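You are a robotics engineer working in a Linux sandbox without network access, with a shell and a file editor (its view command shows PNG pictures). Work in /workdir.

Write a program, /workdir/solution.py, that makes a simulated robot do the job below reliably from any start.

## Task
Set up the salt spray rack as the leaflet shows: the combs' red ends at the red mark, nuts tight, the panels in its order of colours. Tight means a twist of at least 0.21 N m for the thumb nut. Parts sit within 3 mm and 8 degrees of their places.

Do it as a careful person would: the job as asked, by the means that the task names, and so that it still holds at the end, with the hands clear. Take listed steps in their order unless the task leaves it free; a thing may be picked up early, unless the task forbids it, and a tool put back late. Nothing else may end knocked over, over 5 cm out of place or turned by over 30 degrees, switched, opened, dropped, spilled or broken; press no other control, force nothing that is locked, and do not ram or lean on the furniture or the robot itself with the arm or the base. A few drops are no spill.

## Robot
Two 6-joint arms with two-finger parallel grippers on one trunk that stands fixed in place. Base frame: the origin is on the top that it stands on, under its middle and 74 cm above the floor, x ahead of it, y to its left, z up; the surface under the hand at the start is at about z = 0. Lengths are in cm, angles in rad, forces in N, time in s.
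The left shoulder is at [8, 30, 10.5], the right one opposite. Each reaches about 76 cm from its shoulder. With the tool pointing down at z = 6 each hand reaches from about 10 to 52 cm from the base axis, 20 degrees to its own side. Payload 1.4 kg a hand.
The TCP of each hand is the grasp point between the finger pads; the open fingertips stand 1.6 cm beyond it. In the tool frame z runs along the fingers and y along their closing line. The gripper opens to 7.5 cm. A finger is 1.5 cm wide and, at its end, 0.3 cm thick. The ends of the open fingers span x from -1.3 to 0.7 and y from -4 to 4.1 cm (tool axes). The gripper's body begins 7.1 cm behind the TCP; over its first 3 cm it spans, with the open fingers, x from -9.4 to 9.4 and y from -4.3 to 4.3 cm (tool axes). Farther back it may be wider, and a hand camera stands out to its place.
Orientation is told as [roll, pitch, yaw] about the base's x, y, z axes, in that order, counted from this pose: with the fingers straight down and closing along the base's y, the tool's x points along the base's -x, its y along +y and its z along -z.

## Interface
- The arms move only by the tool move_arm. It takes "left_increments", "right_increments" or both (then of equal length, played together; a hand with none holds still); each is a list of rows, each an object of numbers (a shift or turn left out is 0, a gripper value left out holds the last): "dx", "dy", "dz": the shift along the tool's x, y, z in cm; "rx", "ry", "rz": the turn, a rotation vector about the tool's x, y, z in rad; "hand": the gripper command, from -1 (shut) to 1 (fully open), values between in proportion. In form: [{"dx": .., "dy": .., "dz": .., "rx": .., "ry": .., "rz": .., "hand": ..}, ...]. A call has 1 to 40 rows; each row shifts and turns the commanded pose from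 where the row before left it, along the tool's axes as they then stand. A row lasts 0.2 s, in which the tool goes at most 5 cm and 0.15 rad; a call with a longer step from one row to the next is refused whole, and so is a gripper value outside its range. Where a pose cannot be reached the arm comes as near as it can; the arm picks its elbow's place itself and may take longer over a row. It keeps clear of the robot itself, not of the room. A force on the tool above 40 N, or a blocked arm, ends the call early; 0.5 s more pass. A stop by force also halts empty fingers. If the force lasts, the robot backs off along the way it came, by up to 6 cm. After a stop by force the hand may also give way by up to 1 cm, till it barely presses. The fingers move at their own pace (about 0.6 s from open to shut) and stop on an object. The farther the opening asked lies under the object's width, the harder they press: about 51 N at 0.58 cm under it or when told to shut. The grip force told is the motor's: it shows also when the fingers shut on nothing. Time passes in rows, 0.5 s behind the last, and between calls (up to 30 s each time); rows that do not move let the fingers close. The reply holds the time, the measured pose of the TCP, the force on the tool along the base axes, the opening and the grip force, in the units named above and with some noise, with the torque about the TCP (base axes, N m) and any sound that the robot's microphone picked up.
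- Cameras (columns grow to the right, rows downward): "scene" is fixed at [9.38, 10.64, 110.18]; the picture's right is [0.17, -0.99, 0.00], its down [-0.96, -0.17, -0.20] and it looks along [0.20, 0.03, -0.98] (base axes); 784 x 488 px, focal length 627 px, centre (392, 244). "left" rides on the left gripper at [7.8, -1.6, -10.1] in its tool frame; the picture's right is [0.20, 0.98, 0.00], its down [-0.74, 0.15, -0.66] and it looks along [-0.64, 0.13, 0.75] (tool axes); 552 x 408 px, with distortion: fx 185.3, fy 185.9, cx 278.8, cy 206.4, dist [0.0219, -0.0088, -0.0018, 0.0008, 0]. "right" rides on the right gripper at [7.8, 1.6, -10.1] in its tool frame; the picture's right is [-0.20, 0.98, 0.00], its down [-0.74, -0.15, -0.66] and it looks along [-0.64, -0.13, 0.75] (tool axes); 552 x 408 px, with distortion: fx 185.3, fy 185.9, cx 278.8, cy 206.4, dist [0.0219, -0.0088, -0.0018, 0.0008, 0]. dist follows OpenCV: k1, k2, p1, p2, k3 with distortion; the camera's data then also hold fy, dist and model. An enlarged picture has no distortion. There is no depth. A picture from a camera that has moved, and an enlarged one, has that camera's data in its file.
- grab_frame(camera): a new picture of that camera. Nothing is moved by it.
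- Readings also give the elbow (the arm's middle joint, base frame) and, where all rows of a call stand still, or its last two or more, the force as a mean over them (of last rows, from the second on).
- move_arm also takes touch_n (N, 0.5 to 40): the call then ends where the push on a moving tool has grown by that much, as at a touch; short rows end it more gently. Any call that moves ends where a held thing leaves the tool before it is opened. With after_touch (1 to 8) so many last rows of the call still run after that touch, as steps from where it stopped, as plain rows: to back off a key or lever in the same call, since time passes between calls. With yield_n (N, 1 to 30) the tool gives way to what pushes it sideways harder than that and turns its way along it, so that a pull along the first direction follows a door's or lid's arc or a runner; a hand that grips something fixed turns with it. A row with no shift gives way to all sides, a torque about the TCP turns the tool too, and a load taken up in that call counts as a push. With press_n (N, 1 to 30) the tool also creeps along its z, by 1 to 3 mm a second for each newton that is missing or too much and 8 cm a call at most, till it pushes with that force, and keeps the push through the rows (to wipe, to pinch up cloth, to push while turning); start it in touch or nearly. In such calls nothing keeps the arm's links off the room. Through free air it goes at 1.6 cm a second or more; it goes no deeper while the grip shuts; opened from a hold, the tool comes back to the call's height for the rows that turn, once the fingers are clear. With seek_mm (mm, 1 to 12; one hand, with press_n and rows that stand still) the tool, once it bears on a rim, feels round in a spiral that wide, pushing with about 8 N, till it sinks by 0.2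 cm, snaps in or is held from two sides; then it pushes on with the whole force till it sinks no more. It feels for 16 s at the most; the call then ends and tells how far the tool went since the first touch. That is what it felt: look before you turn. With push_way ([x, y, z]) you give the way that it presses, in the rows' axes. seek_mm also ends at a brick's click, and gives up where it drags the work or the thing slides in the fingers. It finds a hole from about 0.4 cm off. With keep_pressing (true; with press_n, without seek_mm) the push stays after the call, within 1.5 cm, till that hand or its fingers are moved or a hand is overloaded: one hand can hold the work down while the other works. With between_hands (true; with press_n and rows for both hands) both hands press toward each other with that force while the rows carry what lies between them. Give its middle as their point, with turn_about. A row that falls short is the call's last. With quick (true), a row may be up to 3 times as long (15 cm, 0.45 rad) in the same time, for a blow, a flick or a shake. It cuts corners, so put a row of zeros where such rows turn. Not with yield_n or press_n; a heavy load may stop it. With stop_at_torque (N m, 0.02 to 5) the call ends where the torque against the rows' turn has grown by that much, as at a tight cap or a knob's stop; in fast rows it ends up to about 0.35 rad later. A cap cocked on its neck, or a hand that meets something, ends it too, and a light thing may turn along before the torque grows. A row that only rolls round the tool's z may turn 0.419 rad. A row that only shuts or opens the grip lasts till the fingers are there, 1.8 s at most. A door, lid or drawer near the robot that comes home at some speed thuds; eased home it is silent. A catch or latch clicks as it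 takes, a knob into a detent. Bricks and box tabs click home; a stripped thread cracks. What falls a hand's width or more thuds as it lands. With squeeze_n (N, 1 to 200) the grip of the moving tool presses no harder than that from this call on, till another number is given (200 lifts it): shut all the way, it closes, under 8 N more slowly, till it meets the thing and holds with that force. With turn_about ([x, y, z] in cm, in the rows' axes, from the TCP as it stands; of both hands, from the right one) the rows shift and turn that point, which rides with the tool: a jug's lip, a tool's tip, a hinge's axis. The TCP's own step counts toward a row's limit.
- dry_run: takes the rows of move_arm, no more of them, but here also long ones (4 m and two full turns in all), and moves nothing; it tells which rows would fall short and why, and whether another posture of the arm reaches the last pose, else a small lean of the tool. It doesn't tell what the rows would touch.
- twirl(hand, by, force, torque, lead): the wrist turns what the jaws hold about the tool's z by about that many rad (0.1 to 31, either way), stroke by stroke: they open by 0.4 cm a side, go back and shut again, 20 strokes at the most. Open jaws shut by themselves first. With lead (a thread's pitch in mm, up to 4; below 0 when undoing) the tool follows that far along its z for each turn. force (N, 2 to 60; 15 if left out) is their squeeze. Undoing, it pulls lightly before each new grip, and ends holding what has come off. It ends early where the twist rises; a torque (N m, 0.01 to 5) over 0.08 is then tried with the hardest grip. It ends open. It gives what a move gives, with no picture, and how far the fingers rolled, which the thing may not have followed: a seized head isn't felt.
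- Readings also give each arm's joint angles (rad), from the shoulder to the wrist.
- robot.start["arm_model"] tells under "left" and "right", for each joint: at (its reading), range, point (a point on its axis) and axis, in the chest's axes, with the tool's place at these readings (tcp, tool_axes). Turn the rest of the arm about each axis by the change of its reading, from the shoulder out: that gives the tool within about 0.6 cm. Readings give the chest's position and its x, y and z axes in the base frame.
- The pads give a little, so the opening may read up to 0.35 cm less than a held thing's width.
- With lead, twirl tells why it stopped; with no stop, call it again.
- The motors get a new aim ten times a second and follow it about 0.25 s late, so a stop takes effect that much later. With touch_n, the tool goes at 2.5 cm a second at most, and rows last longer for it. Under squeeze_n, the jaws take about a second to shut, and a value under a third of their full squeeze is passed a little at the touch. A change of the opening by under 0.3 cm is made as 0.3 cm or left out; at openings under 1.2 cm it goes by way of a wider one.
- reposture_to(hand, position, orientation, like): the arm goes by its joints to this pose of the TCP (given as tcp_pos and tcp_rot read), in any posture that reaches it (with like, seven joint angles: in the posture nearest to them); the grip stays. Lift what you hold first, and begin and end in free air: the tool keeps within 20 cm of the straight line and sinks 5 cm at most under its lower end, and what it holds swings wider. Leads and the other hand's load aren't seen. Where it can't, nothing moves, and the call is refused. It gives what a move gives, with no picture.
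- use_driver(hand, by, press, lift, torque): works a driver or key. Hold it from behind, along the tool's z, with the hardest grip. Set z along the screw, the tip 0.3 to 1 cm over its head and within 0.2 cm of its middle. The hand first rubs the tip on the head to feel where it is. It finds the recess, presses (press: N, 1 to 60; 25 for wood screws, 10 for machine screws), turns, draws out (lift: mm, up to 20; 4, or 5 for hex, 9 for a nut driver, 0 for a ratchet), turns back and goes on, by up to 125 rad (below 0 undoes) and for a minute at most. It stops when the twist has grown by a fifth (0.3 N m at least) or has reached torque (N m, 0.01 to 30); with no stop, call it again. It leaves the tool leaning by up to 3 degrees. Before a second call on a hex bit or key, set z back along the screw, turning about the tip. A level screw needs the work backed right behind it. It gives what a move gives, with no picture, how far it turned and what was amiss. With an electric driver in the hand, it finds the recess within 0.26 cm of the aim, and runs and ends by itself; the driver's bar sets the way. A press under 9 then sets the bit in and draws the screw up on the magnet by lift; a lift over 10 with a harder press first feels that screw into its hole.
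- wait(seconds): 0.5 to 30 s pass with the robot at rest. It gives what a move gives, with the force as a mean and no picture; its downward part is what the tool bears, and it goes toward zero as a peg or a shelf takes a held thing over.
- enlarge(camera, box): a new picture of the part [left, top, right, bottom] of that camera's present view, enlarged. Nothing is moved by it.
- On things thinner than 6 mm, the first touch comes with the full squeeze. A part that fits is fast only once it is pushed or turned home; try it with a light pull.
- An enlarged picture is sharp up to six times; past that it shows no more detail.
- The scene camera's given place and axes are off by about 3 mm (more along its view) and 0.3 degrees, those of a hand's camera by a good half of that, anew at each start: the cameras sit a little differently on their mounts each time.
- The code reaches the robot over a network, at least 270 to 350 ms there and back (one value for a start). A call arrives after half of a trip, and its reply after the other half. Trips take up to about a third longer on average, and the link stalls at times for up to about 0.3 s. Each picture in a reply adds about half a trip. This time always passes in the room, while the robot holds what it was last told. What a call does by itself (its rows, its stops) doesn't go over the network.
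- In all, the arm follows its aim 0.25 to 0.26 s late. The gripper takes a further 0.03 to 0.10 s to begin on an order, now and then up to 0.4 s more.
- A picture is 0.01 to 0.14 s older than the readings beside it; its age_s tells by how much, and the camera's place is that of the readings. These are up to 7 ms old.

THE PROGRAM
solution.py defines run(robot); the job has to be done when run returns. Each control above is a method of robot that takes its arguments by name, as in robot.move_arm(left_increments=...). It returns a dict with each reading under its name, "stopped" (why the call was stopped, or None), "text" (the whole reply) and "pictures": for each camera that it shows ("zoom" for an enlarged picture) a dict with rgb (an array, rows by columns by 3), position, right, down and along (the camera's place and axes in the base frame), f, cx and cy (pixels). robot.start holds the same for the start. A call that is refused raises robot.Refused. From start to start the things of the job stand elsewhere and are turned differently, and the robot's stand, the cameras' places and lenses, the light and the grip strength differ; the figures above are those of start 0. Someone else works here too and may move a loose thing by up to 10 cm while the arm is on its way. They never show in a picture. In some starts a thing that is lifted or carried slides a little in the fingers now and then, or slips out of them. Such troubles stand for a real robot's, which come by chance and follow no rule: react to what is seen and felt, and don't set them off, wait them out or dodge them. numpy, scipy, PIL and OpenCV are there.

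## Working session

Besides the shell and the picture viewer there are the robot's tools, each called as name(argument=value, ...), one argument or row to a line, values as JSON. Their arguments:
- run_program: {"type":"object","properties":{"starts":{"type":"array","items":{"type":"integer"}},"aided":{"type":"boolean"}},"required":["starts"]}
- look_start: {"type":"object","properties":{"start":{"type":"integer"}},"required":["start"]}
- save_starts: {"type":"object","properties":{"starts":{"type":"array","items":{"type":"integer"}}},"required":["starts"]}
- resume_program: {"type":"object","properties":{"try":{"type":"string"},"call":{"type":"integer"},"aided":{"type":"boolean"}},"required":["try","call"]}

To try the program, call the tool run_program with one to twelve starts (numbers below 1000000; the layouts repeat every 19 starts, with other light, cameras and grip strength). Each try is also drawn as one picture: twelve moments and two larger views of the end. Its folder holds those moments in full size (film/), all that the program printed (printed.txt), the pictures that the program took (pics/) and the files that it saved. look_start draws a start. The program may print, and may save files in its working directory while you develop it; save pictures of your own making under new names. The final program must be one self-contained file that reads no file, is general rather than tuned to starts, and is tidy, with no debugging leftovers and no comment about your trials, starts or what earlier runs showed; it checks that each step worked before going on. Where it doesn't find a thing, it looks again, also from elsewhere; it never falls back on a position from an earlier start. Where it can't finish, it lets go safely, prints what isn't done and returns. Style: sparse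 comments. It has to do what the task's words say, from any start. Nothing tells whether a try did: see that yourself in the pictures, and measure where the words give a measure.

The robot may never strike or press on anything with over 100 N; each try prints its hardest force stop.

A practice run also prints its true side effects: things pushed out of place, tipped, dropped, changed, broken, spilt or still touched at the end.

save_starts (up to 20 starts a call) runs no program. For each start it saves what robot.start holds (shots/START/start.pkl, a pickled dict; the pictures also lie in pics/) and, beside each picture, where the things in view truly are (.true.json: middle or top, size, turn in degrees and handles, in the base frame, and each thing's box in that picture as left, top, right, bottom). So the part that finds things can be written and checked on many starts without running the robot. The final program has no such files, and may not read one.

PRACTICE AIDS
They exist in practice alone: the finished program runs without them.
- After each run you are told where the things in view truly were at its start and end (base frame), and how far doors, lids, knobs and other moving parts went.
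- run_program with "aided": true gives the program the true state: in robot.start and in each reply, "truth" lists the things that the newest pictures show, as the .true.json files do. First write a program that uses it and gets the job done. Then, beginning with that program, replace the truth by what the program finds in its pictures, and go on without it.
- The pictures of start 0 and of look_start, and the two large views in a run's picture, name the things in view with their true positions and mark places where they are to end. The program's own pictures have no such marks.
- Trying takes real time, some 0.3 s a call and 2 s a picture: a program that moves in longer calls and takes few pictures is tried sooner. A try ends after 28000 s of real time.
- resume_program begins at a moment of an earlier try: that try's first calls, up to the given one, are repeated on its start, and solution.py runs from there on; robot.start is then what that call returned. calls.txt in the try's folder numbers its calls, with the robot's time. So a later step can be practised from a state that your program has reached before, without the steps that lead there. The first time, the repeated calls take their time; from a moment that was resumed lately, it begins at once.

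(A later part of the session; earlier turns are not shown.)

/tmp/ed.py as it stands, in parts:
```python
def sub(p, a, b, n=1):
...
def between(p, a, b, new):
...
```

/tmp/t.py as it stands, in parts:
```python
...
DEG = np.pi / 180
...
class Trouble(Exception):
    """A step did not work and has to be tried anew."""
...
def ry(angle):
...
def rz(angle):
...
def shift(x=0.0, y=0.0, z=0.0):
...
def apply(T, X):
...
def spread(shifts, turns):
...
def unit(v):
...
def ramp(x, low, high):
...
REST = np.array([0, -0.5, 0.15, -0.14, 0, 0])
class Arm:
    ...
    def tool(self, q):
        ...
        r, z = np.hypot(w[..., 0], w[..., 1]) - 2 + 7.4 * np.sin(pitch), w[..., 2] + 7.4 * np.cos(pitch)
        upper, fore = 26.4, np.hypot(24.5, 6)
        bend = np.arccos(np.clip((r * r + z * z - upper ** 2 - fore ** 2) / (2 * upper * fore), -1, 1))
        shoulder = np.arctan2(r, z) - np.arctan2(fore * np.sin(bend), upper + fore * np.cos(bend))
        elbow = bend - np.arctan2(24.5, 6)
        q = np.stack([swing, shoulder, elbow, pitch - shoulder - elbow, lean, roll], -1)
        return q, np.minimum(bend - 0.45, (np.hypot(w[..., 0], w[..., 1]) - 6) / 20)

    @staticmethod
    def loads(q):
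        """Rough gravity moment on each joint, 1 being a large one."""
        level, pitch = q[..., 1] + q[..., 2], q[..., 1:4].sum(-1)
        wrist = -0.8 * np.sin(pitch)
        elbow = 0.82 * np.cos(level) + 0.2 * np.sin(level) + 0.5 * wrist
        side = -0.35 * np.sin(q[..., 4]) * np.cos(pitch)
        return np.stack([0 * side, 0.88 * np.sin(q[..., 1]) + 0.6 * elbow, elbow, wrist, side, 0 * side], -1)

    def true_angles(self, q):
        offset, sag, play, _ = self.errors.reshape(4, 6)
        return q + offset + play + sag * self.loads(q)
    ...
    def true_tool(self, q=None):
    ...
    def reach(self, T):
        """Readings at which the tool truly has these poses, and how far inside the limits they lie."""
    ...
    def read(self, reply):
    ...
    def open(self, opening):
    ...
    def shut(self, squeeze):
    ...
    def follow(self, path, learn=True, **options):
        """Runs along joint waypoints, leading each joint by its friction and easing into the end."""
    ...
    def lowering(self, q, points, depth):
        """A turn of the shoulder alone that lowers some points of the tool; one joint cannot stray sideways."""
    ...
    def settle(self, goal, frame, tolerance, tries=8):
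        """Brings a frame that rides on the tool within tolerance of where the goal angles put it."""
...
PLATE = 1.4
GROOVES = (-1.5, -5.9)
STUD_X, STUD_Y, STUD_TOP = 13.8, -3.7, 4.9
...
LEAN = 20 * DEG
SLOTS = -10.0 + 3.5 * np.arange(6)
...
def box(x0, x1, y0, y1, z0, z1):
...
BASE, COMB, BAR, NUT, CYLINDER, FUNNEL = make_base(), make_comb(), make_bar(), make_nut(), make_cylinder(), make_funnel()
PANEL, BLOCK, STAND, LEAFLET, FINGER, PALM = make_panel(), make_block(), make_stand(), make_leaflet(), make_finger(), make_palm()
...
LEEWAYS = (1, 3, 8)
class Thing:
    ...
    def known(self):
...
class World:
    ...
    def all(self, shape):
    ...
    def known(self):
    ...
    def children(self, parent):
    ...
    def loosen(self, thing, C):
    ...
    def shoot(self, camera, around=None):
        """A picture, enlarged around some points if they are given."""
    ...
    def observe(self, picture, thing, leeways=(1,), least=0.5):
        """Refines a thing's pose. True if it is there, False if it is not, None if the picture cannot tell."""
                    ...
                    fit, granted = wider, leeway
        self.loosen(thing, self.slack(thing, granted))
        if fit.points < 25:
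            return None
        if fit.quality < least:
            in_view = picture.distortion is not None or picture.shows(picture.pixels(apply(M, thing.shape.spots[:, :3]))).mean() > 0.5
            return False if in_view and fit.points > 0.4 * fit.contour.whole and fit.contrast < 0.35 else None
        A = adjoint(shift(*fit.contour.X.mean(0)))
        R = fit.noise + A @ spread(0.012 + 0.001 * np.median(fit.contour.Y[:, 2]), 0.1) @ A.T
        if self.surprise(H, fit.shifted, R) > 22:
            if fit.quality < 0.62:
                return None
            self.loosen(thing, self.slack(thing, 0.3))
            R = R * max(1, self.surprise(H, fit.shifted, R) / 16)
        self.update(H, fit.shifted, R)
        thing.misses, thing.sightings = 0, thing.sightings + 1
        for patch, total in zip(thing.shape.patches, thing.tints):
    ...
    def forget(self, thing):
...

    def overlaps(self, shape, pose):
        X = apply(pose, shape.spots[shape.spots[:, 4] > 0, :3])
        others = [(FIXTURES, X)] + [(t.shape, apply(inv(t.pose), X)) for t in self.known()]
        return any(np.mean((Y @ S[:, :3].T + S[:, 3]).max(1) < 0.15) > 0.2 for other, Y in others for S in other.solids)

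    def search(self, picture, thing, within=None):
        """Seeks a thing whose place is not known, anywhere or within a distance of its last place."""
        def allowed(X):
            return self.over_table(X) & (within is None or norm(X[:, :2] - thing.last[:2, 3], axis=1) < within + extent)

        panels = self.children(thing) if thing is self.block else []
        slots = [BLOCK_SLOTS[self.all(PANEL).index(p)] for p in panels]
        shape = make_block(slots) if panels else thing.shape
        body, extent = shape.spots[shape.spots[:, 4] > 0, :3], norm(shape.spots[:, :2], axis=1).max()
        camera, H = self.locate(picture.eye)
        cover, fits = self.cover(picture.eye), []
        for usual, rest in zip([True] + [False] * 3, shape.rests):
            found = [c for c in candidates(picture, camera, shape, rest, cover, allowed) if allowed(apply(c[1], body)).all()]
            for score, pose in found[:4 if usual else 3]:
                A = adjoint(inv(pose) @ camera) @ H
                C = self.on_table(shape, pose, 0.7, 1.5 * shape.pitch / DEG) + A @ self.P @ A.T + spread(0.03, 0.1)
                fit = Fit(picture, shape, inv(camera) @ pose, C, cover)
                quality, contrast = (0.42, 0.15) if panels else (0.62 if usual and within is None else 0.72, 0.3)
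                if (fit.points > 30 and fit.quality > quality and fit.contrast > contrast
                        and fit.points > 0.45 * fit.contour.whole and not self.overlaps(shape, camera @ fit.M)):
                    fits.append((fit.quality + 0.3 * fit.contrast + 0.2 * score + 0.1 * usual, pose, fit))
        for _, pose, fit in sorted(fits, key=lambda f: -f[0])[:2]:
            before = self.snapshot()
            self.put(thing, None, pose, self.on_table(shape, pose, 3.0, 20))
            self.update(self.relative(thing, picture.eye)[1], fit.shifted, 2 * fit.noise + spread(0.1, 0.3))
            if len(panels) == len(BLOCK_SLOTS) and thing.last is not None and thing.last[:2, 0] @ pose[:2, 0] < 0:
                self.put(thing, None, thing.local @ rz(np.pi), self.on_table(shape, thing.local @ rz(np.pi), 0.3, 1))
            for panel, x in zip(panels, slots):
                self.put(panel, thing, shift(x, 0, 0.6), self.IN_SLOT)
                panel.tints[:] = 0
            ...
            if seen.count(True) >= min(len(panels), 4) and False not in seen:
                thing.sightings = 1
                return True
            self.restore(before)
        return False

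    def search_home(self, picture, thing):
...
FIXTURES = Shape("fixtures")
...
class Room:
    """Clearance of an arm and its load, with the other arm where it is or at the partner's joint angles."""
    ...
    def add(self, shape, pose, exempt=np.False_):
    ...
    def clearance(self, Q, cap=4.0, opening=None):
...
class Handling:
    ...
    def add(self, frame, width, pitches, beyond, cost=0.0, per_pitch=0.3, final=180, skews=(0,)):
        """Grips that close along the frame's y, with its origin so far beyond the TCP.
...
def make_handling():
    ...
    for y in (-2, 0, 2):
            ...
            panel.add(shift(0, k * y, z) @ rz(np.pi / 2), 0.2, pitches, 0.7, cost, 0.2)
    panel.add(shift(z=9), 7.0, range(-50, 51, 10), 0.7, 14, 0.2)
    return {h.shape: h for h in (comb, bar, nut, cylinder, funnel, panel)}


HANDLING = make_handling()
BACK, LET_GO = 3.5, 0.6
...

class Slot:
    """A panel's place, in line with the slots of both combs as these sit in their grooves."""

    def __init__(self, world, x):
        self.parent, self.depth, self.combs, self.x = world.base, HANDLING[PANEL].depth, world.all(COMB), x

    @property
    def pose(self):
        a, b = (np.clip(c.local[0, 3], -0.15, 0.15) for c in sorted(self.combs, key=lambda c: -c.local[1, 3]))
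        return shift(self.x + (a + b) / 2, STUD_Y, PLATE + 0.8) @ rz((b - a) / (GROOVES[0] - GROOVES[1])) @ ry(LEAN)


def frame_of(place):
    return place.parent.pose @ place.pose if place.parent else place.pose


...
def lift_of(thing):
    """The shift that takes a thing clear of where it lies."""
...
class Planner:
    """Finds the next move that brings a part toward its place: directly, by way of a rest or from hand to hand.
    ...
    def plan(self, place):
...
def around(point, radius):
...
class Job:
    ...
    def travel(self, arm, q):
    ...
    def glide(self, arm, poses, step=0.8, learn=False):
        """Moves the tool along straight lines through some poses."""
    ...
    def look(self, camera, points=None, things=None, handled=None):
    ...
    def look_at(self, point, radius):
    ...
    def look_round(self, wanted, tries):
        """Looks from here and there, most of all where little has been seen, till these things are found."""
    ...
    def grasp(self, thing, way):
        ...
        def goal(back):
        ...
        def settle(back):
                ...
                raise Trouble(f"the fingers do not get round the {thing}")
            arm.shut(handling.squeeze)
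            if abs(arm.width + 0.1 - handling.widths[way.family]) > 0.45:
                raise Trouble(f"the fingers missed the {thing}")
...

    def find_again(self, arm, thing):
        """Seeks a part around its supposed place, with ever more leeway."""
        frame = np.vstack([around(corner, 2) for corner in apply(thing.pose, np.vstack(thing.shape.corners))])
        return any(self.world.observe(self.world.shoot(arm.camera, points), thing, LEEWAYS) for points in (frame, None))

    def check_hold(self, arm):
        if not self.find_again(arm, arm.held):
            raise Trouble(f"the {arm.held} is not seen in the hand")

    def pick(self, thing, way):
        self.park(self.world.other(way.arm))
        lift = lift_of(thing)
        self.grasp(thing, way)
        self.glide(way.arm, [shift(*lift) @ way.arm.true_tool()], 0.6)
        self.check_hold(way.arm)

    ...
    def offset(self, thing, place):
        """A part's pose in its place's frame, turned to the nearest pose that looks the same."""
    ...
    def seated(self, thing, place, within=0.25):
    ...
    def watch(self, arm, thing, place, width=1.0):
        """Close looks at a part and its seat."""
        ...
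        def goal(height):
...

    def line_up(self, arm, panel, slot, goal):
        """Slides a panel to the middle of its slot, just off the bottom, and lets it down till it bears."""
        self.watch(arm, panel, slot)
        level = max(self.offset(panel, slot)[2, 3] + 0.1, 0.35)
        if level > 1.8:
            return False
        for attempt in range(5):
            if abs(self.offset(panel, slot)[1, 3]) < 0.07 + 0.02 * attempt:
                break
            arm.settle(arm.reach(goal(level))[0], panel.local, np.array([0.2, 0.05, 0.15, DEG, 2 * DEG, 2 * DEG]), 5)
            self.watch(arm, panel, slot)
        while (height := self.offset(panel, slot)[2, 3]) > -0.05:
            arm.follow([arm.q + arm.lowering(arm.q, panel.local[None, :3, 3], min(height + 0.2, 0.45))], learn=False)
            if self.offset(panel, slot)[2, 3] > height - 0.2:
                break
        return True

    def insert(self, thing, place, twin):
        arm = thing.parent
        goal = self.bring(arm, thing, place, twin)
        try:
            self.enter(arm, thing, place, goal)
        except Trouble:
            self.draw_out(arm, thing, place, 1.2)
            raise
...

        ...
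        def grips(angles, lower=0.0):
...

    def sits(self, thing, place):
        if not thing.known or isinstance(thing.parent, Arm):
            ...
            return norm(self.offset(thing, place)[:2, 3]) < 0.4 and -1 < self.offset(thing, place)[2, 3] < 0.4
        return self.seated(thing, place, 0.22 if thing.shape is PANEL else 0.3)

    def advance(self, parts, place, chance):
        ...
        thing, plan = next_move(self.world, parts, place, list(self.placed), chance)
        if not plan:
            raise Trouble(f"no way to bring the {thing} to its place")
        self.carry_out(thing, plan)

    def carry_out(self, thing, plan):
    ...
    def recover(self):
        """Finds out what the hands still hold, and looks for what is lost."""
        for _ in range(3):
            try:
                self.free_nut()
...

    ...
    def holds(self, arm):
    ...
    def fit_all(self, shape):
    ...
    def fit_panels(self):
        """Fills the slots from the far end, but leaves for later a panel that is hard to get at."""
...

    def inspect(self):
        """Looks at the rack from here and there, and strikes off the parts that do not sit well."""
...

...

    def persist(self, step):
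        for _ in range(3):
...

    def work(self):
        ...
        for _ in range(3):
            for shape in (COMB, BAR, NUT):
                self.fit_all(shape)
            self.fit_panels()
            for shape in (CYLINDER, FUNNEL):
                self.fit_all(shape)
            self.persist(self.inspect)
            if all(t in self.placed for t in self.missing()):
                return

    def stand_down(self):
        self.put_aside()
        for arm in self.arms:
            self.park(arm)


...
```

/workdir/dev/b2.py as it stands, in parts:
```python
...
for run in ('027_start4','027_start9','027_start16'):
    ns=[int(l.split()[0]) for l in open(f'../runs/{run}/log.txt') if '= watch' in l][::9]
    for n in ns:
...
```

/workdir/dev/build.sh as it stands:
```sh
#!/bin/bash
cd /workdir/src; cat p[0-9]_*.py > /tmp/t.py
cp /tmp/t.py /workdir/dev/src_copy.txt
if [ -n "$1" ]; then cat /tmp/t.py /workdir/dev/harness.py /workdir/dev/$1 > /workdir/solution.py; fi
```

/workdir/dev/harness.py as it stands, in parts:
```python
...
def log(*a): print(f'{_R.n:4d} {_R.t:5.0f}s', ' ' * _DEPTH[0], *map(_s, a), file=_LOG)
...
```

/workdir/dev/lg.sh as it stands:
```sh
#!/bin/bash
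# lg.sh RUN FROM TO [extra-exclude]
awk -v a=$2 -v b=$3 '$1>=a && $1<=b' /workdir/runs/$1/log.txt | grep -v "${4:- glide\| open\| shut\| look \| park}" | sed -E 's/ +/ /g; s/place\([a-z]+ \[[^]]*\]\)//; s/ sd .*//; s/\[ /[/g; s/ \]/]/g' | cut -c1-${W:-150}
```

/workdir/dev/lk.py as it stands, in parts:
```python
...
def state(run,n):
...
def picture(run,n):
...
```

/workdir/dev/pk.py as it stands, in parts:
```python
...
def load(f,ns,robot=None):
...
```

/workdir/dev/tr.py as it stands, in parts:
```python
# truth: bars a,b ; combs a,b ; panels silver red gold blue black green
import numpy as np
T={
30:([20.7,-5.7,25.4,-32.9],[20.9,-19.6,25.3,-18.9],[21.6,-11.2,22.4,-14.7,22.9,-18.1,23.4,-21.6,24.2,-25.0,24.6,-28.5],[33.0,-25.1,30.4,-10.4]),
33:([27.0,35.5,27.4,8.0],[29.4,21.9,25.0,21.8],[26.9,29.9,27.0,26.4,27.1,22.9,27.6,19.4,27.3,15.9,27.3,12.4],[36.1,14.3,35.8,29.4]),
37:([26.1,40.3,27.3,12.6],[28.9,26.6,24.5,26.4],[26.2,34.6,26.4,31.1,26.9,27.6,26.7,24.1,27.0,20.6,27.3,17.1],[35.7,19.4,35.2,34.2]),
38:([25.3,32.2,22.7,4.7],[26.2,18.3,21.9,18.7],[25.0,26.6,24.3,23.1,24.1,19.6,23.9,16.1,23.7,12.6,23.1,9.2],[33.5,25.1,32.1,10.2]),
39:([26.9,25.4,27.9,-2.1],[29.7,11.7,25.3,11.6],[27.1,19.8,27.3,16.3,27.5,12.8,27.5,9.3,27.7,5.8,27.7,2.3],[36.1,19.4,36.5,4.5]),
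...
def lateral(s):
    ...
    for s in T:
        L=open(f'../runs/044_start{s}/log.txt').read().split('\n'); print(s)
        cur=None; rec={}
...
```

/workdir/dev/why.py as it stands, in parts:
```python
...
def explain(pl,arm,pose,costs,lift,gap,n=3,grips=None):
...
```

```bash
cd /workdir/dev; export OMP_NUM_THREADS=1 OPENBLAS_NUM_THREADS=1; cat > y15.py <<'E'
from lk import *
import tr,re
R=[]
for s in tr.T:
    run=f'044_start{s}'; L=open(f'../runs/{run}/log.txt').read().split('\n'); last={}
    for i,l in enumerate(L):
        m=re.search(r'leave (\w+) (\w+) panel(\d+) place\(base',l)
        if not m: continue
        a=[x for x in L[:i] if '= watch' in x][-1]; b=[x for x in L[i:] if '= watch' in x][0]
        na,nb=int(a.split()[0]),int(b.split()[0]); k=int(m[3])
        j=state(run,nb); p=j.world.things[k]; slot=Slot(j.world,SLOTS[j.order.index(p)])
        pre=j.offset(p,slot)[1,3]
        f=lambda x:[float(v) for v in re.findall(r'-?\d+\.\d*',x.split('watch')[1])]
        A,B=f(a),f(b); op=[x for x in L[i:] if ' open ' in x][0].split()[3]
        arm=j.arms[m[1]=='right']; tz=frame_of(slot)[:3,:3].T@arm.true_tool()[:3,2]; sight=frame_of(slot)[:3,:3].T@unit((p.pose-arm.camera.pose)[:3,3])
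        last[m[2]]=len(R); R.append([s,na,A[1],pre,B[1],np.nan,A[2],A[3],A[5],float(op),tz[1],sight[1]])
    for c,t in zip('silver red gold blue black green'.split(),tr.lateral(s)): R[last[c]][5]=t
R=np.array(R); np.set_printoptions(linewidth=200,precision=2,suppress=True,threshold=9999)
print('s call inhand pre post true | z tiltx yaw opening toolz.y sight.y'); print(R)
print('lower',np.mean(R[:,3]-R[:,2]),np.std(R[:,3]-R[:,2]),'post-pre',np.mean(R[:,4]-R[:,3]),np.std(R[:,4]-R[:,3]))
k=np.isfinite(R[:,5]); print('true-pre',np.mean((R[:,5]-R[:,3])[k]),np.std((R[:,5]-R[:,3])[k]),'true-post',np.mean((R[:,5]-R[:,4])[k]),np.std((R[:,5]-R[:,4])[k]))
print('corr tilt',np.corrcoef(R[:,7],R[:,4]-R[:,3])[0,1],'yaw',np.corrcoef(R[:,8],R[:,4]-R[:,3])[0,1],'toolz',np.corrcoef(R[:,10],R[:,4]-R[:,3])[0,1],'sight',np.corrcoef(R[:,11],R[:,4]-R[:,3])[0,1])
E
python y15.py
```

```text
s call inhand pre post true | z tiltx yaw opening toolz.y sight.y
[[  30.    766.     -0.03   -0.2    -0.19     nan    0.25    0.24   -0.13    3.04    0.43    0.54]
 [  30.    810.     -0.     -0.15   -0.04    0.13    0.39    0.85    0.04    3.04    0.31    0.5 ]
 [  30.    863.      0.02   -0.3    -0.24     nan    0.47    0.68    0.13    3.04    0.64    0.66]
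 [  30.    913.      0.03   -0.19   -0.16   -0.08    0.44    0.01   -0.06    3.04    0.26    0.48]
 [  30.    956.     -0.02    0.04    0.24     nan    0.61    0.01   -0.26    2.99    0.27    0.42]
 [  30.    993.      0.     -0.13   -0.04    0.03    0.42   -0.02   -0.17    3.04    0.27    0.44]
 [  30.   1035.     -0.     -0.25   -0.18     nan    0.5     0.2     0.13    3.04    0.27    0.52]
 [  30.   1125.      0.05   -0.13   -0.01    0.11    0.37    0.1    -0.16    3.04    0.27    0.48]
 [  30.   1328.     -0.03   -0.13   -0.06   -0.08    0.58    0.18    0.1     3.04    0.12    0.43]
 [  30.   1386.      0.     -0.22   -0.17   -0.07    0.44    0.26    0.36    3.04    0.4     0.49]
 [  33.    945.      0.     -0.08   -0.08     nan    0.48    0.23   -0.21    3.04    0.4     0.54]
 [  33.    993.      0.06    0.05    0.07    0.01    0.26    0.44    0.05    3.04    0.29    0.54]
 [  33.   1043.     -0.03   -0.16   -0.13     nan    0.47   -0.06    0.17    3.04    0.27    0.49]
 [  33.   1088.      0.05   -0.07   -0.05   -0.08    0.4     0.28   -0.03    2.24    0.27    0.46]
 [  33.   1131.     -0.     -0.12   -0.13   -0.13    0.35    0.18    0.17    2.26    0.27    0.45]
 [  33.   1178.     -0.02   -0.16   -0.15   -0.18    0.52    0.17    0.05    3.06    0.27    0.48]
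 [  33.   1719.     -0.03   -0.03    0.02   -0.04    0.35   -0.2    -0.05    3.06    0.13    0.4 ]
 [  33.   1791.     -0.03   -0.04    0.08    0.37    0.37   -0.06   -0.01    3.04    0.42    0.6 ]
 [  37.    618.      0.      0.07    0.18    0.19    0.8     0.42   -0.06    3.04    0.34    0.5 ]
 [  37.    653.      0.03   -0.08   -0.01    0.05    0.33   -0.12   -0.06    3.04    0.29    0.46]
 [  37.    696.     -0.04   -0.13   -0.11   -0.1     0.39    0.07    0.07    2.24    0.27    0.48]
 [  37.    745.      0.03    0.03    0.07    0.25    0.4     0.03   -0.14    3.03    0.26    0.41]
 [  37.    786.     -0.03   -0.09   -0.1    -0.1     0.32   -0.41   -0.01    2.24    0.25    0.43]
 [  37.    830.      0.     -0.09   -0.12   -0.15    0.24   -0.01    0.06    3.04    0.26    0.48]
 [  38.    717.     -0.01   -0.09   -0.08   -0.05    0.3    -0.02   -0.4     3.04    0.42    0.49]
 [  38.    764.      0.02   -0.06    0.07    0.23    0.41    0.18   -0.17    2.24    0.42    0.57]
 [  38.    808.      0.08   -0.03    0.      0.1     0.36   -0.09    0.4     2.24    0.26    0.44]
 [  38.    850.      0.02   -0.14   -0.1    -0.03    0.4     0.02    0.12    2.24    0.26    0.47]
 [  38.    894.     -0.05   -0.24   -0.18   -0.16    0.41   -0.22    0.06    2.24    0.24    0.46]
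 [  38.    932.      0.05   -0.06    0.01    0.21    0.42   -0.31    0.14    3.04    0.25    0.45]
 [  39.    702.      0.04    0.02   -0.03   -0.09    0.38    0.22    0.08    3.04    0.75    0.22]
 [  39.    742.     -0.06   -0.04    0.04    0.04    0.13   -0.16   -0.1     3.04    0.53    0.58]
 [  39.    791.      0.     -0.05   -0.03   -0.04    0.43    0.19   -0.2     2.24    0.65    0.16]
 [  39.    831.      0.02   -0.02    0.04    0.09    0.32   -0.07    0.27    3.04    0.4     0.52]
 [  39.    873.      0.04   -0.12   -0.08    0.02    0.49    0.02   -0.15    2.24    0.28    0.43]
 [  39.    911.     -0.01   -0.15   -0.09   -0.05    0.41   -0.05   -0.13    3.04    0.25    0.48]
 [  46.    764.     -0.03   -0.32   -0.21     nan    0.34   -0.12   -0.36    3.04    0.39    0.5 ]
 [  46.    803.     -0.04   -0.3    -0.19   -0.1     0.39   -0.15   -0.36    3.04    0.24    0.4 ]
 [  46.    841.     -0.03   -0.24   -0.18   -0.11    0.43   -0.07   -0.09    3.06    0.27    0.42]
 [  46.    894.      0.01    0.07    0.14     nan    0.26    0.25   -0.12    3.04    0.59    0.09]
 [  46.   1014.     -0.07   -0.      0.08     nan    0.4    -0.16   -0.02    2.24    0.64    0.17]
 [  46.   1111.      0.03   -0.18   -0.17   -0.04    0.37    0.16   -0.21    3.06    0.26    0.41]
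 [  46.   1220.      0.06   -0.28   -0.23     nan    0.43    0.01    0.25    2.24   -0.05    0.21]
 [  46.   1269.     -0.     -0.21   -0.16   -0.03    0.43    0.37    0.01    3.04    0.13    0.28]
 [  46.   1581.     -0.06   -0.14   -0.09   -0.08    0.51   -0.26    0.08    3.04    0.11    0.33]
 [  46.   1621.     -0.02   -0.05    0.01   -0.03    0.37    0.07   -0.26    3.04    0.14    0.43]
 [  48.    602.      0.02   -0.34   -0.28     nan    0.82    0.46    0.45    3.06    0.65    0.72]
 [  48.    650.     -0.07   -0.23   -0.21     nan    0.38   -0.53    0.12    3.06    0.27    0.5 ]
 [  48.    695.      0.06    0.06    0.03    0.09    0.77    0.21   -0.12    3.06    0.39    0.57]
 [  48.    752.     -0.09    0.     -0.06   -0.02    0.33   -0.     -0.35    3.06    0.64    0.09]
 [  48.    812.     -0.05   -0.19   -0.04     nan    0.28    0.59   -0.08    1.46    0.75    0.19]
 [  48.    862.     -0.01   -0.21   -0.11   -0.06    0.45   -0.37   -0.05    3.06    0.12    0.32]
 [  48.    972.      0.03   -0.22   -0.19     nan    0.72   -0.67   -0.      2.26    0.51    0.64]
 [  48.   1063.     -0.     -0.18   -0.14   -0.06    0.5     0.17    0.3     3.06    0.53    0.64]
 [  48.   1289.     -0.02   -0.14   -0.13   -0.01    0.42   -0.07   -0.24    3.06    0.26    0.47]
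 [  48.   1336.     -0.01    0.06    0.02    0.13    0.27    0.03   -0.      3.06    0.14    0.4 ]
 [  50.    705.     -0.05   -0.27   -0.24     nan    0.34   -0.09   -0.24    3.07    0.26    0.49]
 [  50.    747.      0.06    0.04    0.07    0.06    0.46   -0.08   -0.01    3.07    0.41   -0.06]
 [  50.    797.      0.05   -0.18   -0.18     nan    0.39    0.14   -0.01    2.27    0.26    0.48]
 [  50.    837.     -0.01   -0.14   -0.09   -0.05    0.33    0.08   -0.14    1.43    0.27    0.44]
 [  50.    883.      0.02   -0.08   -0.02    0.      0.26   -0.     -0.43    1.43    0.13    0.34]
 [  50.    928.     -0.01   -0.18   -0.11   -0.1     0.39   -0.18    0.05    3.03    0.13    0.33]
 [  50.   1055.     -0.04   -0.22   -0.14   -0.05    0.31   -0.16   -0.11    3.03    0.25    0.39]
 [  50.   1281.     -0.04   -0.13   -0.      0.01    0.36   -0.34   -0.21    2.23    0.51    0.55]
 [  51.    593.     -0.05   -0.11   -0.59     nan    0.31   -0.01   -0.01    3.06    0.19    0.44]
 [  51.    644.      0.12   -0.16   -0.13   -0.11    0.39   -0.08    0.02    3.06    0.28    0.51]
 [  51.    695.      0.01    0.01    0.04    0.14    0.41    0.02   -0.05    3.04   -0.28    0.22]
 [  51.    793.     -0.04   -0.21   -0.19   -0.08    0.42   -0.43   -0.02    3.06    0.23    0.42]
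 [  51.    890.     -0.03   -0.16   -0.16   -0.07    0.37   -0.31   -0.27    3.06    0.25    0.46]
 [  51.   1001.     -0.02   -0.22   -0.13   -0.04    0.48   -0.09   -0.24    3.04    0.24    0.38]
 [  51.   1094.     -0.01   -0.2    -0.13    0.01    0.52    0.11   -0.05    2.24    0.25    0.41]]
lower -0.12164657214886479 0.10255833357671532 post-pre 0.041787417219287304 0.07767948991470144
true-pre 0.10323174925710392 0.09529689306042918 true-post 0.057632409085497764 0.07057018692780331
corr tilt 0.04563232481148504 yaw -0.09081912323973941 toolz 0.0748892576856476 sight 0.03934673407277097
```

```bash
cd /workdir/dev; cat ed.py e11.py e28.py pk.py; W=190 ./lg.sh 044_start44 754 800 'settle' | head -50; W=170 ./lg.sh 044_start46 905 925 'xxx' | head -40
```

```text
def sub(p, a, b, n=1):
    p='/workdir/src/'+[f for f in __import__('os').listdir('/workdir/src') if f.startswith(p)][0]
    s=open(p).read()
    assert s.count(a)>=1, ('missing', a[:60])
    assert n==0 or s.count(a)==n, ('count', s.count(a), a[:60])
    open(p,'w').write(s.replace(a,b))
def between(p, a, b, new):
    p='/workdir/src/'+[f for f in __import__('os').listdir('/workdir/src') if f.startswith(p)][0]
    s=open(p).read()
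    i=s.index(a); j=s.index(b,i+1) if b else len(s)
    open(p,'w').write(s[:i]+new+s[j:])
STATE = None; LIMIT = 8
try: exec(open('/workdir/dev/cfg.py').read())
except FileNotFoundError: pass
def run(robot):
    job = begin(robot, STATE)
    n = [0]; rec = Job.recover
    def recover(self):
        n[0] += 1
        if n[0] > LIMIT: raise SystemExit
        rec(self)
    Job.recover = recover
    try:
        try: job.work()
        except Trouble as e: print('giving up', e, _R.n)
        job.persist(job.stand_down)
    except SystemExit: print('exit', _R.n)
    print('missing', list(map(str, job.missing())), _R.n)
    save(f'st/job{_R.n}.pkl')
exec(open('/workdir/dev/cfg.py').read())
def run(robot):
    job = begin(robot, STATE)
    dl = Job.deliver
    def deliver(self, *a):
        if _R.n > STOP: raise SystemExit
        dl(self, *a)
    Job.deliver = deliver
    try: job.work()
    except SystemExit: print('exit', _R.n)
import pickle,io
def registry(ns):
    R={k:v for k,v in ns.items() if isinstance(v,(type,ns['Shape'])) and (not isinstance(v,type) or k in('Arm','Thing','World','Lens','Job','Place','Way','Picture','Shape','Cover','Slot'))}
    return R
def dump(obj,f,ns,robot=None):
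    R={id(v):k for k,v in registry(ns).items()}
    if robot is not None: R[id(robot)]='robot'
    class P(pickle.Pickler):
        def persistent_id(s,o): return R.get(id(o))
        def reducer_override(s,o):
            if isinstance(o,tuple) and hasattr(o,'_fields'): return type(o),tuple(o)
            return NotImplemented
    with open(f,'wb') as h: P(h,protocol=4).dump(obj)
def load(f,ns,robot=None):
    R=registry(ns); R['robot']=robot
    class U(pickle.Unpickler):
        def persistent_load(s,k): return R[k]
    return U(open(f,'rb')).load()
 754 1348s plan red panel14 [0.88 way(0.0 left f86 t0 o0.0) [[0. 0. 0.]]]
 754 1348s insert* red panel14  [0. 0. 0.]
 754 1348s bring left red panel14  [0. 0. 0.]
 754 1348s park right
 756 1351s STOPPED move_arm stopped in row 5 (left hand): the held thing left the tool; the commanded pose is now the measured one
 756 1351s travel TROUBLE the left arm was stopped: stopped in row 5 (left hand): the held thing left the tool; the commanded pose is now the measured one
 756 1351s bring TROUBLE the left arm was stopped: stopped in row 5 (left hand): the held thing left the tool; the commanded pose is now the measured one
 756 1351s insert TROUBLE the left arm was stopped: stopped in row 5 (left hand): the held thing left the tool; the commanded pose is now the measured one
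 756 1351s recover
 757 1352s seek_fallen left red panel14
 757 1352s forget red panel14
 758 1352s found red panel14 [22.97 71.4 0.1]
 758 1352s look left {leaflet0:True block2:True silver panel17:True}
 758 1352s plan red panel14 None
 758 1352s plan red panel14 None
 758 1352s recover
 758 1352s plan red panel14 None
 758 1352s plan red panel14 None
 758 1352s recover
 758 1352s plan red panel14 None
 758 1352s plan red panel14 None
 758 1352s recover
 758 1352s plan red panel14 None
 758 1352s plan red panel14 None
 758 1352s recover
 758 1352s plan red panel14 None
 758 1352s plan red panel14 None
 758 1352s recover
 758 1352s plan red panel14 None
 758 1352s plan red panel14 None
 758 1352s recover
 758 1352s plan red panel14 None
 758 1352s plan red panel14 None
 758 1352s recover
 758 1352s plan red panel14 None
 758 1352s plan red panel14 None
 758 1352s recover
 758 1352s plan red panel14 None
 758 1352s plan red panel14 None
 758 1352s recover
 758 1352s plan red panel14 None
 758 1352s plan red panel14 None
 905 1589s travel left [25.99 20.02 11.59] [-19. -64. 68. -67. -15. -12.]
 906 1589s look left {leaflet0:True base1:True block2:True comb7:True nut10:True bar11:True red panel14:True blue panel15:True green panel16:True silver panel17:True}
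 907 1589s look left zoom {red panel14:True}
 909 1594s glide left [27.46 18.89 10.38] [-22. -57. 69. -75. -12. -10.]
 910 1594s look left zoom {red panel14:True}
 912 1597s glide left [28.65 18.21 10.04] [-23. -52. 70. -81. -11. -9.]
 913 1599s settle 0.89
 914 1600s shut 200 -> 0.14
 916 1603s glide left [28.5 18.25 13.1] [-24. -51. 62. -72. -10. -9.]
 916 1603s check_hold left
 916 1603s find_again left red panel14
 917 1603s plan red panel14 [2.40 way(0.0 left f61 t0 o0.0) [[0. 0. 0.]]]
 917 1603s insert* red panel14  [0. 0. 0.]
 917 1603s bring left red panel14  [0. 0. 0.]
 917 1603s park right
 918 1603s DRY left hand would fall short: row 38, 39, 40 (row 38: the arm would meet the other arm; short by 1.2 cm and 0.105 rad; no clear posture reaches the last pose
 919 1628s resync left
 919 1628s travel TROUBLE no clear way for the left arm
 919 1628s bring TROUBLE no clear way for the left arm
 919 1628s insert TROUBLE no clear way for the left arm
 919 1628s recover
 920 1659s plan red panel14 [2.64 way(0.0 left f61 t0 o0.0) [[0. 0. 0.]]]
 920 1659s insert* red panel14  [0. 0. 0.]
 920 1659s bring left red panel14  [0. 0. 0.]
 920 1659s park right
 921 1659s DRY left hand would fall short: row 39 (row 39: the arm would meet the other arm; short by 0.6 cm and 0.017 rad; no clear posture reaches the last pose from he
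 922 1681s resync left
 922 1681s travel TROUBLE no clear way for the left arm
 922 1681s bring TROUBLE no clear way for the left arm
 922 1681s insert TROUBLE no clear way for the left arm
 922 1681s recover
 923 1712s plan red panel14 [11.98 way(0.0 left f61 t0 o0.0) [[0. 0. 0.]]]
 923 1712s insert* red panel14  [0. 0. 0.]
 923 1712s bring left red panel14  [0. 0. 0.]
 923 1712s park right
 925 1719s travel left [17.21 2.44 15.3] [-87. -27. 44. -66. 42. 29.]
```

```bash
cd /workdir/dev; export OMP_NUM_THREADS=1 OPENBLAS_NUM_THREADS=1; cat > /tmp/c.py <<'E'
from ed import *
# A: slot reference, landing compensation, inspection
between('p6','class Slot:','def frame_of',
'''class Slot:
    """A panel's place: in line with the slots of both combs as these sit in their grooves, and with the studs."""

    def __init__(self, world, x):
        self.world, self.parent, self.depth, self.x = world, world.base, HANDLING[PANEL].depth, x

    @property
    def pose(self):
        combs, bars = (np.array([t.local[:2, 3] for t in self.world.all(shape)]) for shape in (COMB, BAR))
        a, b = np.clip(combs[np.argsort(-combs[:, 1]), 0], -0.15, 0.15)
        y = np.clip((combs[:, 1].mean() + 2 * bars[:, 1].mean()) / 3, STUD_Y - 0.12, STUD_Y + 0.05)
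        return shift(self.x + (a + b) / 2, y, PLATE + 0.8) @ rz((b - a) / (GROOVES[0] - GROOVES[1])) @ ry(LEAN)


''')
between('p7','    def line_up(','    def insert(',
'''    def line_up(self, arm, panel, slot, goal):
        """Slides a panel along its slot, just off the bottom, and lets it down so that it lands in the middle."""
        def lowered(depth):
            return arm.q + arm.lowering(arm.q, panel.local[None, :3, 3], depth)

        self.watch(arm, panel, slot)
        level = max(self.offset(panel, slot)[2, 3] + 0.1, 0.35)
        if level > 1.8:
            return False
        for attempt in range(5):
            _, side, height = self.offset(panel, slot)[:3, 3]
            landing = (inv(frame_of(slot)) @ arm.true_tool(lowered(height)) @ panel.local)[1, 3]
            if abs(landing) < 0.07 + 0.02 * attempt:
                break
            aim = shift(*frame_of(slot)[:3, 1] * (side - landing)) @ goal(level)
            arm.settle(arm.reach(aim)[0], panel.local, np.array([0.2, 0.05, 0.15, DEG, 2 * DEG, 2 * DEG]), 5)
            self.watch(arm, panel, slot)
        while (height := self.offset(panel, slot)[2, 3]) > -0.05:
            arm.follow([lowered(min(height + 0.2, 0.45))], learn=False)
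            if self.offset(panel, slot)[2, 3] > height - 0.2:
                break
        return True

''')
between('p7','    def inspect(','    def persist(',
'''    def overview(self):
        """Swings the arms aside and takes a close look at the panels from above."""
        world, middle = self.world, self.base.pose[:3, 3]
        for arm in self.arms:
            Q = REST + np.outer([0, 0.85, 1.3], np.eye(6)[0] * arm.side)
            away = np.minimum(norm(arm.tool(Q)[:, :2, 3] - middle[:2], axis=1), 36) * (Room(world, arm).clearance(Q) > 2)
            self.travel(arm, Q[away.argmax()])
        for panel in world.children(self.base):
            world.loosen(panel, spread([0, 0.1, 0], 0) * (panel.shape is PANEL))
        self.look(world.cameras["scene"], apply(self.base.pose, box(-16, 16, -8.5, 3, 0, 11)), [self.base, *world.children(self.base)])

    def inspect(self):
        """Looks at the rack from here and there, and strikes off the parts that do not sit well."""
        self.look_round([self.base], 10)
        for x in (-6, 6):
            self.look_at(apply(self.base.pose, np.array([[x, -1, 5]]))[0], 12)
        self.overview()
        for thing, place in list(self.placed.items()):
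            if thing.shape in (PANEL, FUNNEL) and not self.sits(thing, place, 0.02):
                print(f"the {thing} does not sit well")
                del self.placed[thing]

    def missing(self):
        return [t for t in self.world.things if t.shape in HANDLING and not (t in self.placed and self.sits(t, self.placed[t], 0.1))]

''')
sub('p7','''    def sits(self, thing, place):''','''    def sits(self, thing, place, grace=0.0):''')
sub('p7','''self.seated(thing, place, 0.22 if thing.shape is PANEL else 0.3)''','''self.seated(thing, place, grace + (0.2 if thing.shape is PANEL else 0.3))''')
between('p7','        for _ in range(3):\n            for shape in (COMB, BAR, NUT):','    def stand_down(',
'''        for shape in (COMB, BAR, NUT):
            self.fit_all(shape)
        for shapes in ((), (CYLINDER, FUNNEL)):
            for _ in range(5):
                self.fit_panels()
                for shape in shapes:
                    self.fit_all(shape)
                count = len(self.placed)
                self.persist(self.inspect)
                if len(self.placed) == count:
                    break

''')
# scene zoom is sharper
sub('p4','''        R = fit.noise + A @ spread(0.012 + 0.001 * np.median(fit.contour.Y[:, 2]), 0.1) @ A.T''',
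'''        R = fit.noise + A @ spread(0.012 + min(0.001, 0.8 / picture.focal[0]) * np.median(fit.contour.Y[:, 2]), 0.1) @ A.T''')
# C: phantoms
sub('p4','''    def overlaps(self, shape, pose):
        X = apply(pose, shape.spots[shape.spots[:, 4] > 0, :3])
        others = [(FIXTURES, X)] + [(t.shape, apply(inv(t.pose), X)) for t in self.known()]''',
'''    @staticmethod
    def overlaps(shape, pose, things):
        X = apply(pose, shape.spots[shape.spots[:, 4] > 0, :3])
        others = [(FIXTURES, X)] + [(t.shape, apply(inv(t.pose), X)) for t in things]''')
sub('p4','not self.overlaps(shape, camera @ fit.M)):','not self.overlaps(shape, camera @ fit.M, rivals)):')
sub('p4','''        cover, fits = self.cover(picture.eye), []
''','''        rivals = [t for t in self.known() if t.sightings > 2 or thing is not self.block]
        cover, fits = self.cover(picture.eye), []
''')
sub('p4','''                thing.sightings = 1
                return True''','''                thing.sightings = 1
                for other in self.known() if panels else ():
                    if other.parent is None and other is not thing and self.overlaps(other.shape, other.pose, [thing]):
                        self.forget(other)
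                return True''')
sub('p7','''        if not plan:
            raise Trouble(f"no way to bring''','''        if not plan:
            if not isinstance(thing.parent, Arm) and not self.look_at(thing.pose[:3, 3], 8).get(thing) and thing.known:
                self.world.forget(thing)
            raise Trouble(f"no way to bring''')
# D: hidden grips
sub('p6','''    panel.add(shift(z=9), 7.0, range(-50, 51, 10), 0.7, 14, 0.2)
''','''    panel.add(shift(z=9), 7.0, range(-50, 51, 10), 0.7, 14, 0.2)
    for z, k, tilt in itertools.product((1.4, 3.2, 5, 6.8, 8.6), (-90, 90), (-20, 0, 20)):
        panel.add(shift(z=z), 7.0, [k + tilt], 1.58 + 0.6 * abs(np.tan(tilt * DEG)), 14 + abs(tilt) / 10, 0, final=180 if z > 6 else -1)
    panel.costs += 6 * ramp(-inv(panel.grips)[:, 0, 3], 3, 6.5)  # the fingers would hide its foot from the camera
''')
between('p7','    def find_again(','    def pick(',
'''    def find_again(self, arm, thing):
        """Seeks a part around its supposed place, with ever more leeway. None if the pictures cannot tell."""
        frame, seen = np.vstack([around(corner, 2) for corner in apply(thing.pose, np.vstack(thing.shape.corners))]), []
        for points in (frame, None):
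            seen.append(self.world.observe(self.world.shoot(arm.camera, points), thing, LEEWAYS))
            if seen[-1]:
                return True
        return False if False in seen else None

    def check_hold(self, arm):
        seen = self.find_again(arm, arm.held)
        if seen is False or not (seen or self.holds(arm)):
            raise Trouble(f"the {arm.held} is not seen in the hand")

''')
sub('p7','''            arm.shut(handling.squeeze)
''','''            if thing.shape is PANEL and thing.parent is None and abs(thing.pose[2, 2]) < 0.1:
                self.glide(arm, [shift(z=-0.35) @ arm.true_tool()], 0.2)  # the tips have to be on the table
            arm.shut(handling.squeeze)
''')
E
python /tmp/c.py; ./build.sh; cat > y16.py <<'E'
from why import *
import pk
j=pk.load(sorted(glob.glob('../runs/044_start44/st/job*.pkl'),key=lambda f:int(f.split('job')[-1][:-4]))[-1],vars(TT)); w=j.world
t=w.things[14]; print(t.pose, len(HANDLING[PANEL].grips)); h=HANDLING[PANEL]
slot=Slot(w,SLOTS[1])
for i in range(4):
    t0=time.time(); p=Planner(w,t,0.2); r=p.plan(slot); print(time.time()-t0, r and (r[0],r[1][0],r[1].arm.name,r[1][2:],h.grips[r[1].family][:3,3],h.grips[r[1].family][:3,2], type(r[2][1]).__name__, r[2][0] is slot))
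for arm in w.arms: explain(p,arm,t.pose,h.costs,lift_of(t),1.1,3,h.approaches)
E
python y16.py
```

```text
[[ 0.   -0.76  0.65 22.97]
 [ 0.    0.65  0.76 71.4 ]
 [-1.    0.    0.    0.1 ]
 [ 0.    0.    0.    1.  ]] 388
0.22497868537902832 None
0.22303295135498047 None
0.21811985969543457 None
0.22134661674499512 None
      left fam 364 clear [0.04 1.5  1.5 ] q [ 67.  49. -32. -38.  -9. -13.] z [ 0.22  0.26 -0.94] {'table@[0.5, -0.2, 1.5]': 0.04, 'panel14@[0.5, 0.2, 1.5]L6': 0.25}
      left fam 375 clear [0.04 1.5  1.5 ] q [ 67.  49. -32. -38.  -9. -13.] z [ 0.22  0.26 -0.94] {'table@[0.5, -0.2, 1.5]': 0.04, 'panel14@[0.5, 0.2, 1.5]L6': 0.25}
      left fam 352 clear [0.04 1.5  1.5 ] q [ 68.  44. -23. -41.  -9. -14.] z [ 0.22  0.26 -0.94] {'table@[0.5, -0.2, 1.5]': 0.04, 'panel14@[0.5, 0.2, 1.5]L6': 0.25}
    right none reachable
```

```bash
cd /workdir/dev; export OMP_NUM_THREADS=1 OPENBLAS_NUM_THREADS=1; cat > /tmp/c.py <<'E'
from ed import *
sub('p6','[k + tilt], 1.58 + 0.6 * abs','[k + tilt], 1.66 + 0.6 * abs')
sub('p7','shift(z=-0.35) @ arm.true_tool()','shift(z=-0.45) @ arm.true_tool()')
sub('p4','''                    fits.append((fit.quality + 0.3 * fit.contrast + 0.2 * score + 0.1 * usual, pose, fit))''',
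'''                    away = 0 if thing.last is None else min(norm((pose - thing.last)[:2, 3]), 12)
                    fits.append((fit.quality + 0.3 * fit.contrast + 0.2 * score + 0.1 * usual - 0.008 * away, pose, fit))''')
E
python /tmp/c.py; ./build.sh; python y16.py; python lk.py 044_start44 758r 758
```

```text
[[ 0.   -0.76  0.65 22.97]
 [ 0.    0.65  0.76 71.4 ]
 [-1.    0.    0.    0.1 ]
 [ 0.    0.    0.    1.  ]] 388
0.20041656494140625 (np.float64(30.323472551409978), np.float64(1.536548467161744), 'left', (np.int64(352), np.int64(0), np.float64(7.5)), array([-1.77,  0.  ,  4.36]), array([0.94, 0.  , 0.34]), 'Way', False)
0.18203067779541016 (np.float64(30.55406393583924), np.float64(1.6104246030058686), 'left', (np.int64(363), np.int64(1), np.float64(7.5)), array([ 1.77, -0.  ,  4.36]), array([-0.94,  0.  ,  0.34]), 'Way', False)
0.17681264877319336 (np.float64(30.315047506716354), np.float64(1.6202880544725025), 'left', (np.int64(363), np.int64(1), np.float64(7.5)), array([ 1.77, -0.  ,  4.36]), array([-0.94,  0.  ,  0.34]), 'Way', False)
0.171461820602417 (np.float64(30.38381835265379), np.float64(1.5282070706512407), 'left', (np.int64(340), np.int64(0), np.float64(7.5)), array([-1.77,  0.  ,  2.56]), array([0.94, 0.  , 0.34]), 'Way', False)
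      left fam 375 clear [0.44 1.5  1.5 ] q [ 67.  49. -32. -38.  -9. -13.] z [ 0.22  0.26 -0.94] {'panel14@[0.5, 0.2, 1.5]L6': 0.25, 'table@[0.5, -0.2, 1.5]': 0.44}
      left fam 364 clear [0.44 1.5  1.5 ] q [ 67.  49. -32. -38.  -9. -13.] z [ 0.22  0.26 -0.94] {'panel14@[0.5, 0.2, 1.5]L6': 0.25, 'table@[0.5, -0.2, 1.5]': 0.44}
      left fam 363 clear [0.44 1.5  1.5 ] q [ 68.  44. -23. -41.  -9. -14.] z [ 0.22  0.26 -0.94] {'panel14@[0.5, 0.2, 1.5]L6': 0.25, 'table@[0.5, -0.2, 1.5]': 0.44}
    right none reachable
```

View /workdir/view/s.png

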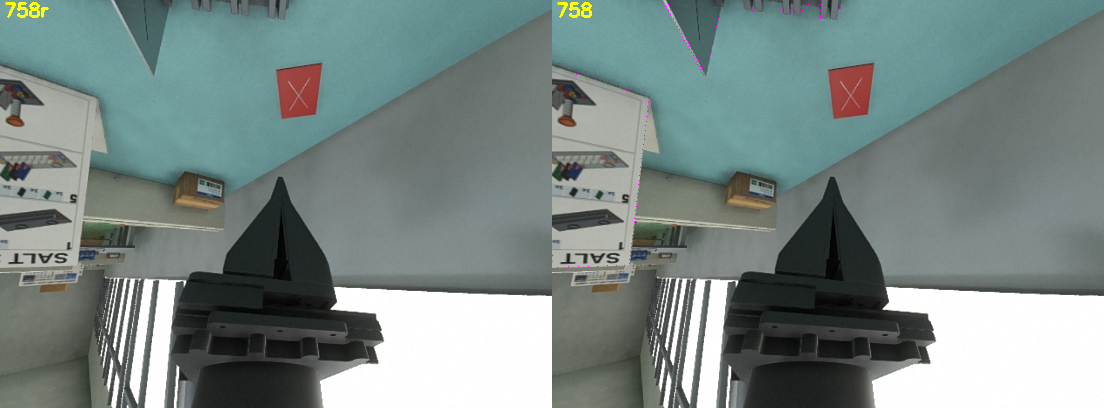

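```bash
cd /workdir/dev; export OMP_NUM_THREADS=1 OPENBLAS_NUM_THREADS=1; grep -n "inspect" -A14 ../runs/044_start37/log.txt | grep "look " | cut -c1-60; grep -n "check_hold left" -B8 ../runs/044_start37/log.txt | grep "look left" | tail -12| cut -c1-80
```

```text
958-1042  1669s    look left  {leaflet0:True base1:True bloc
959-1043  1669s    look left zoom {leaflet0:True base1:True 
964-1047  1676s    look left  {leaflet0:True base1:True bloc
965-1048  1676s    look left zoom {leaflet0:True base1:True 
755- 840  1380s     look left  {leaflet0:True base1:True funnel3:False cylinder5
756- 841  1380s     look left zoom {cylinder5:True}
758- 844  1385s     look left zoom {cylinder5:True}
824- 927  1494s     look left  {base1:True block2:True cylinder5:True cylinder6:
825- 928  1494s     look left zoom {cylinder6:True}
827- 931  1500s     look left zoom {cylinder6:True}
872- 966  1551s     look left  {funnel3:True funnel4:True}
873- 967  1551s     look left zoom {funnel4:True}
875- 970  1556s     look left zoom {funnel4:True}
916-1007  1616s     look left  {base1:True funnel3:True comb7:True nut10:True ba
917-1008  1616s     look left zoom {funnel3:True}
919-1011  1620s     look left zoom {funnel3:True}
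```

```bash
cd /workdir/dev; export OMP_NUM_THREADS=1 OPENBLAS_NUM_THREADS=1; python lk.py 044_start37 1042r 1043r 1047r 1048r 13r 16r
```

```text
(no output)
```

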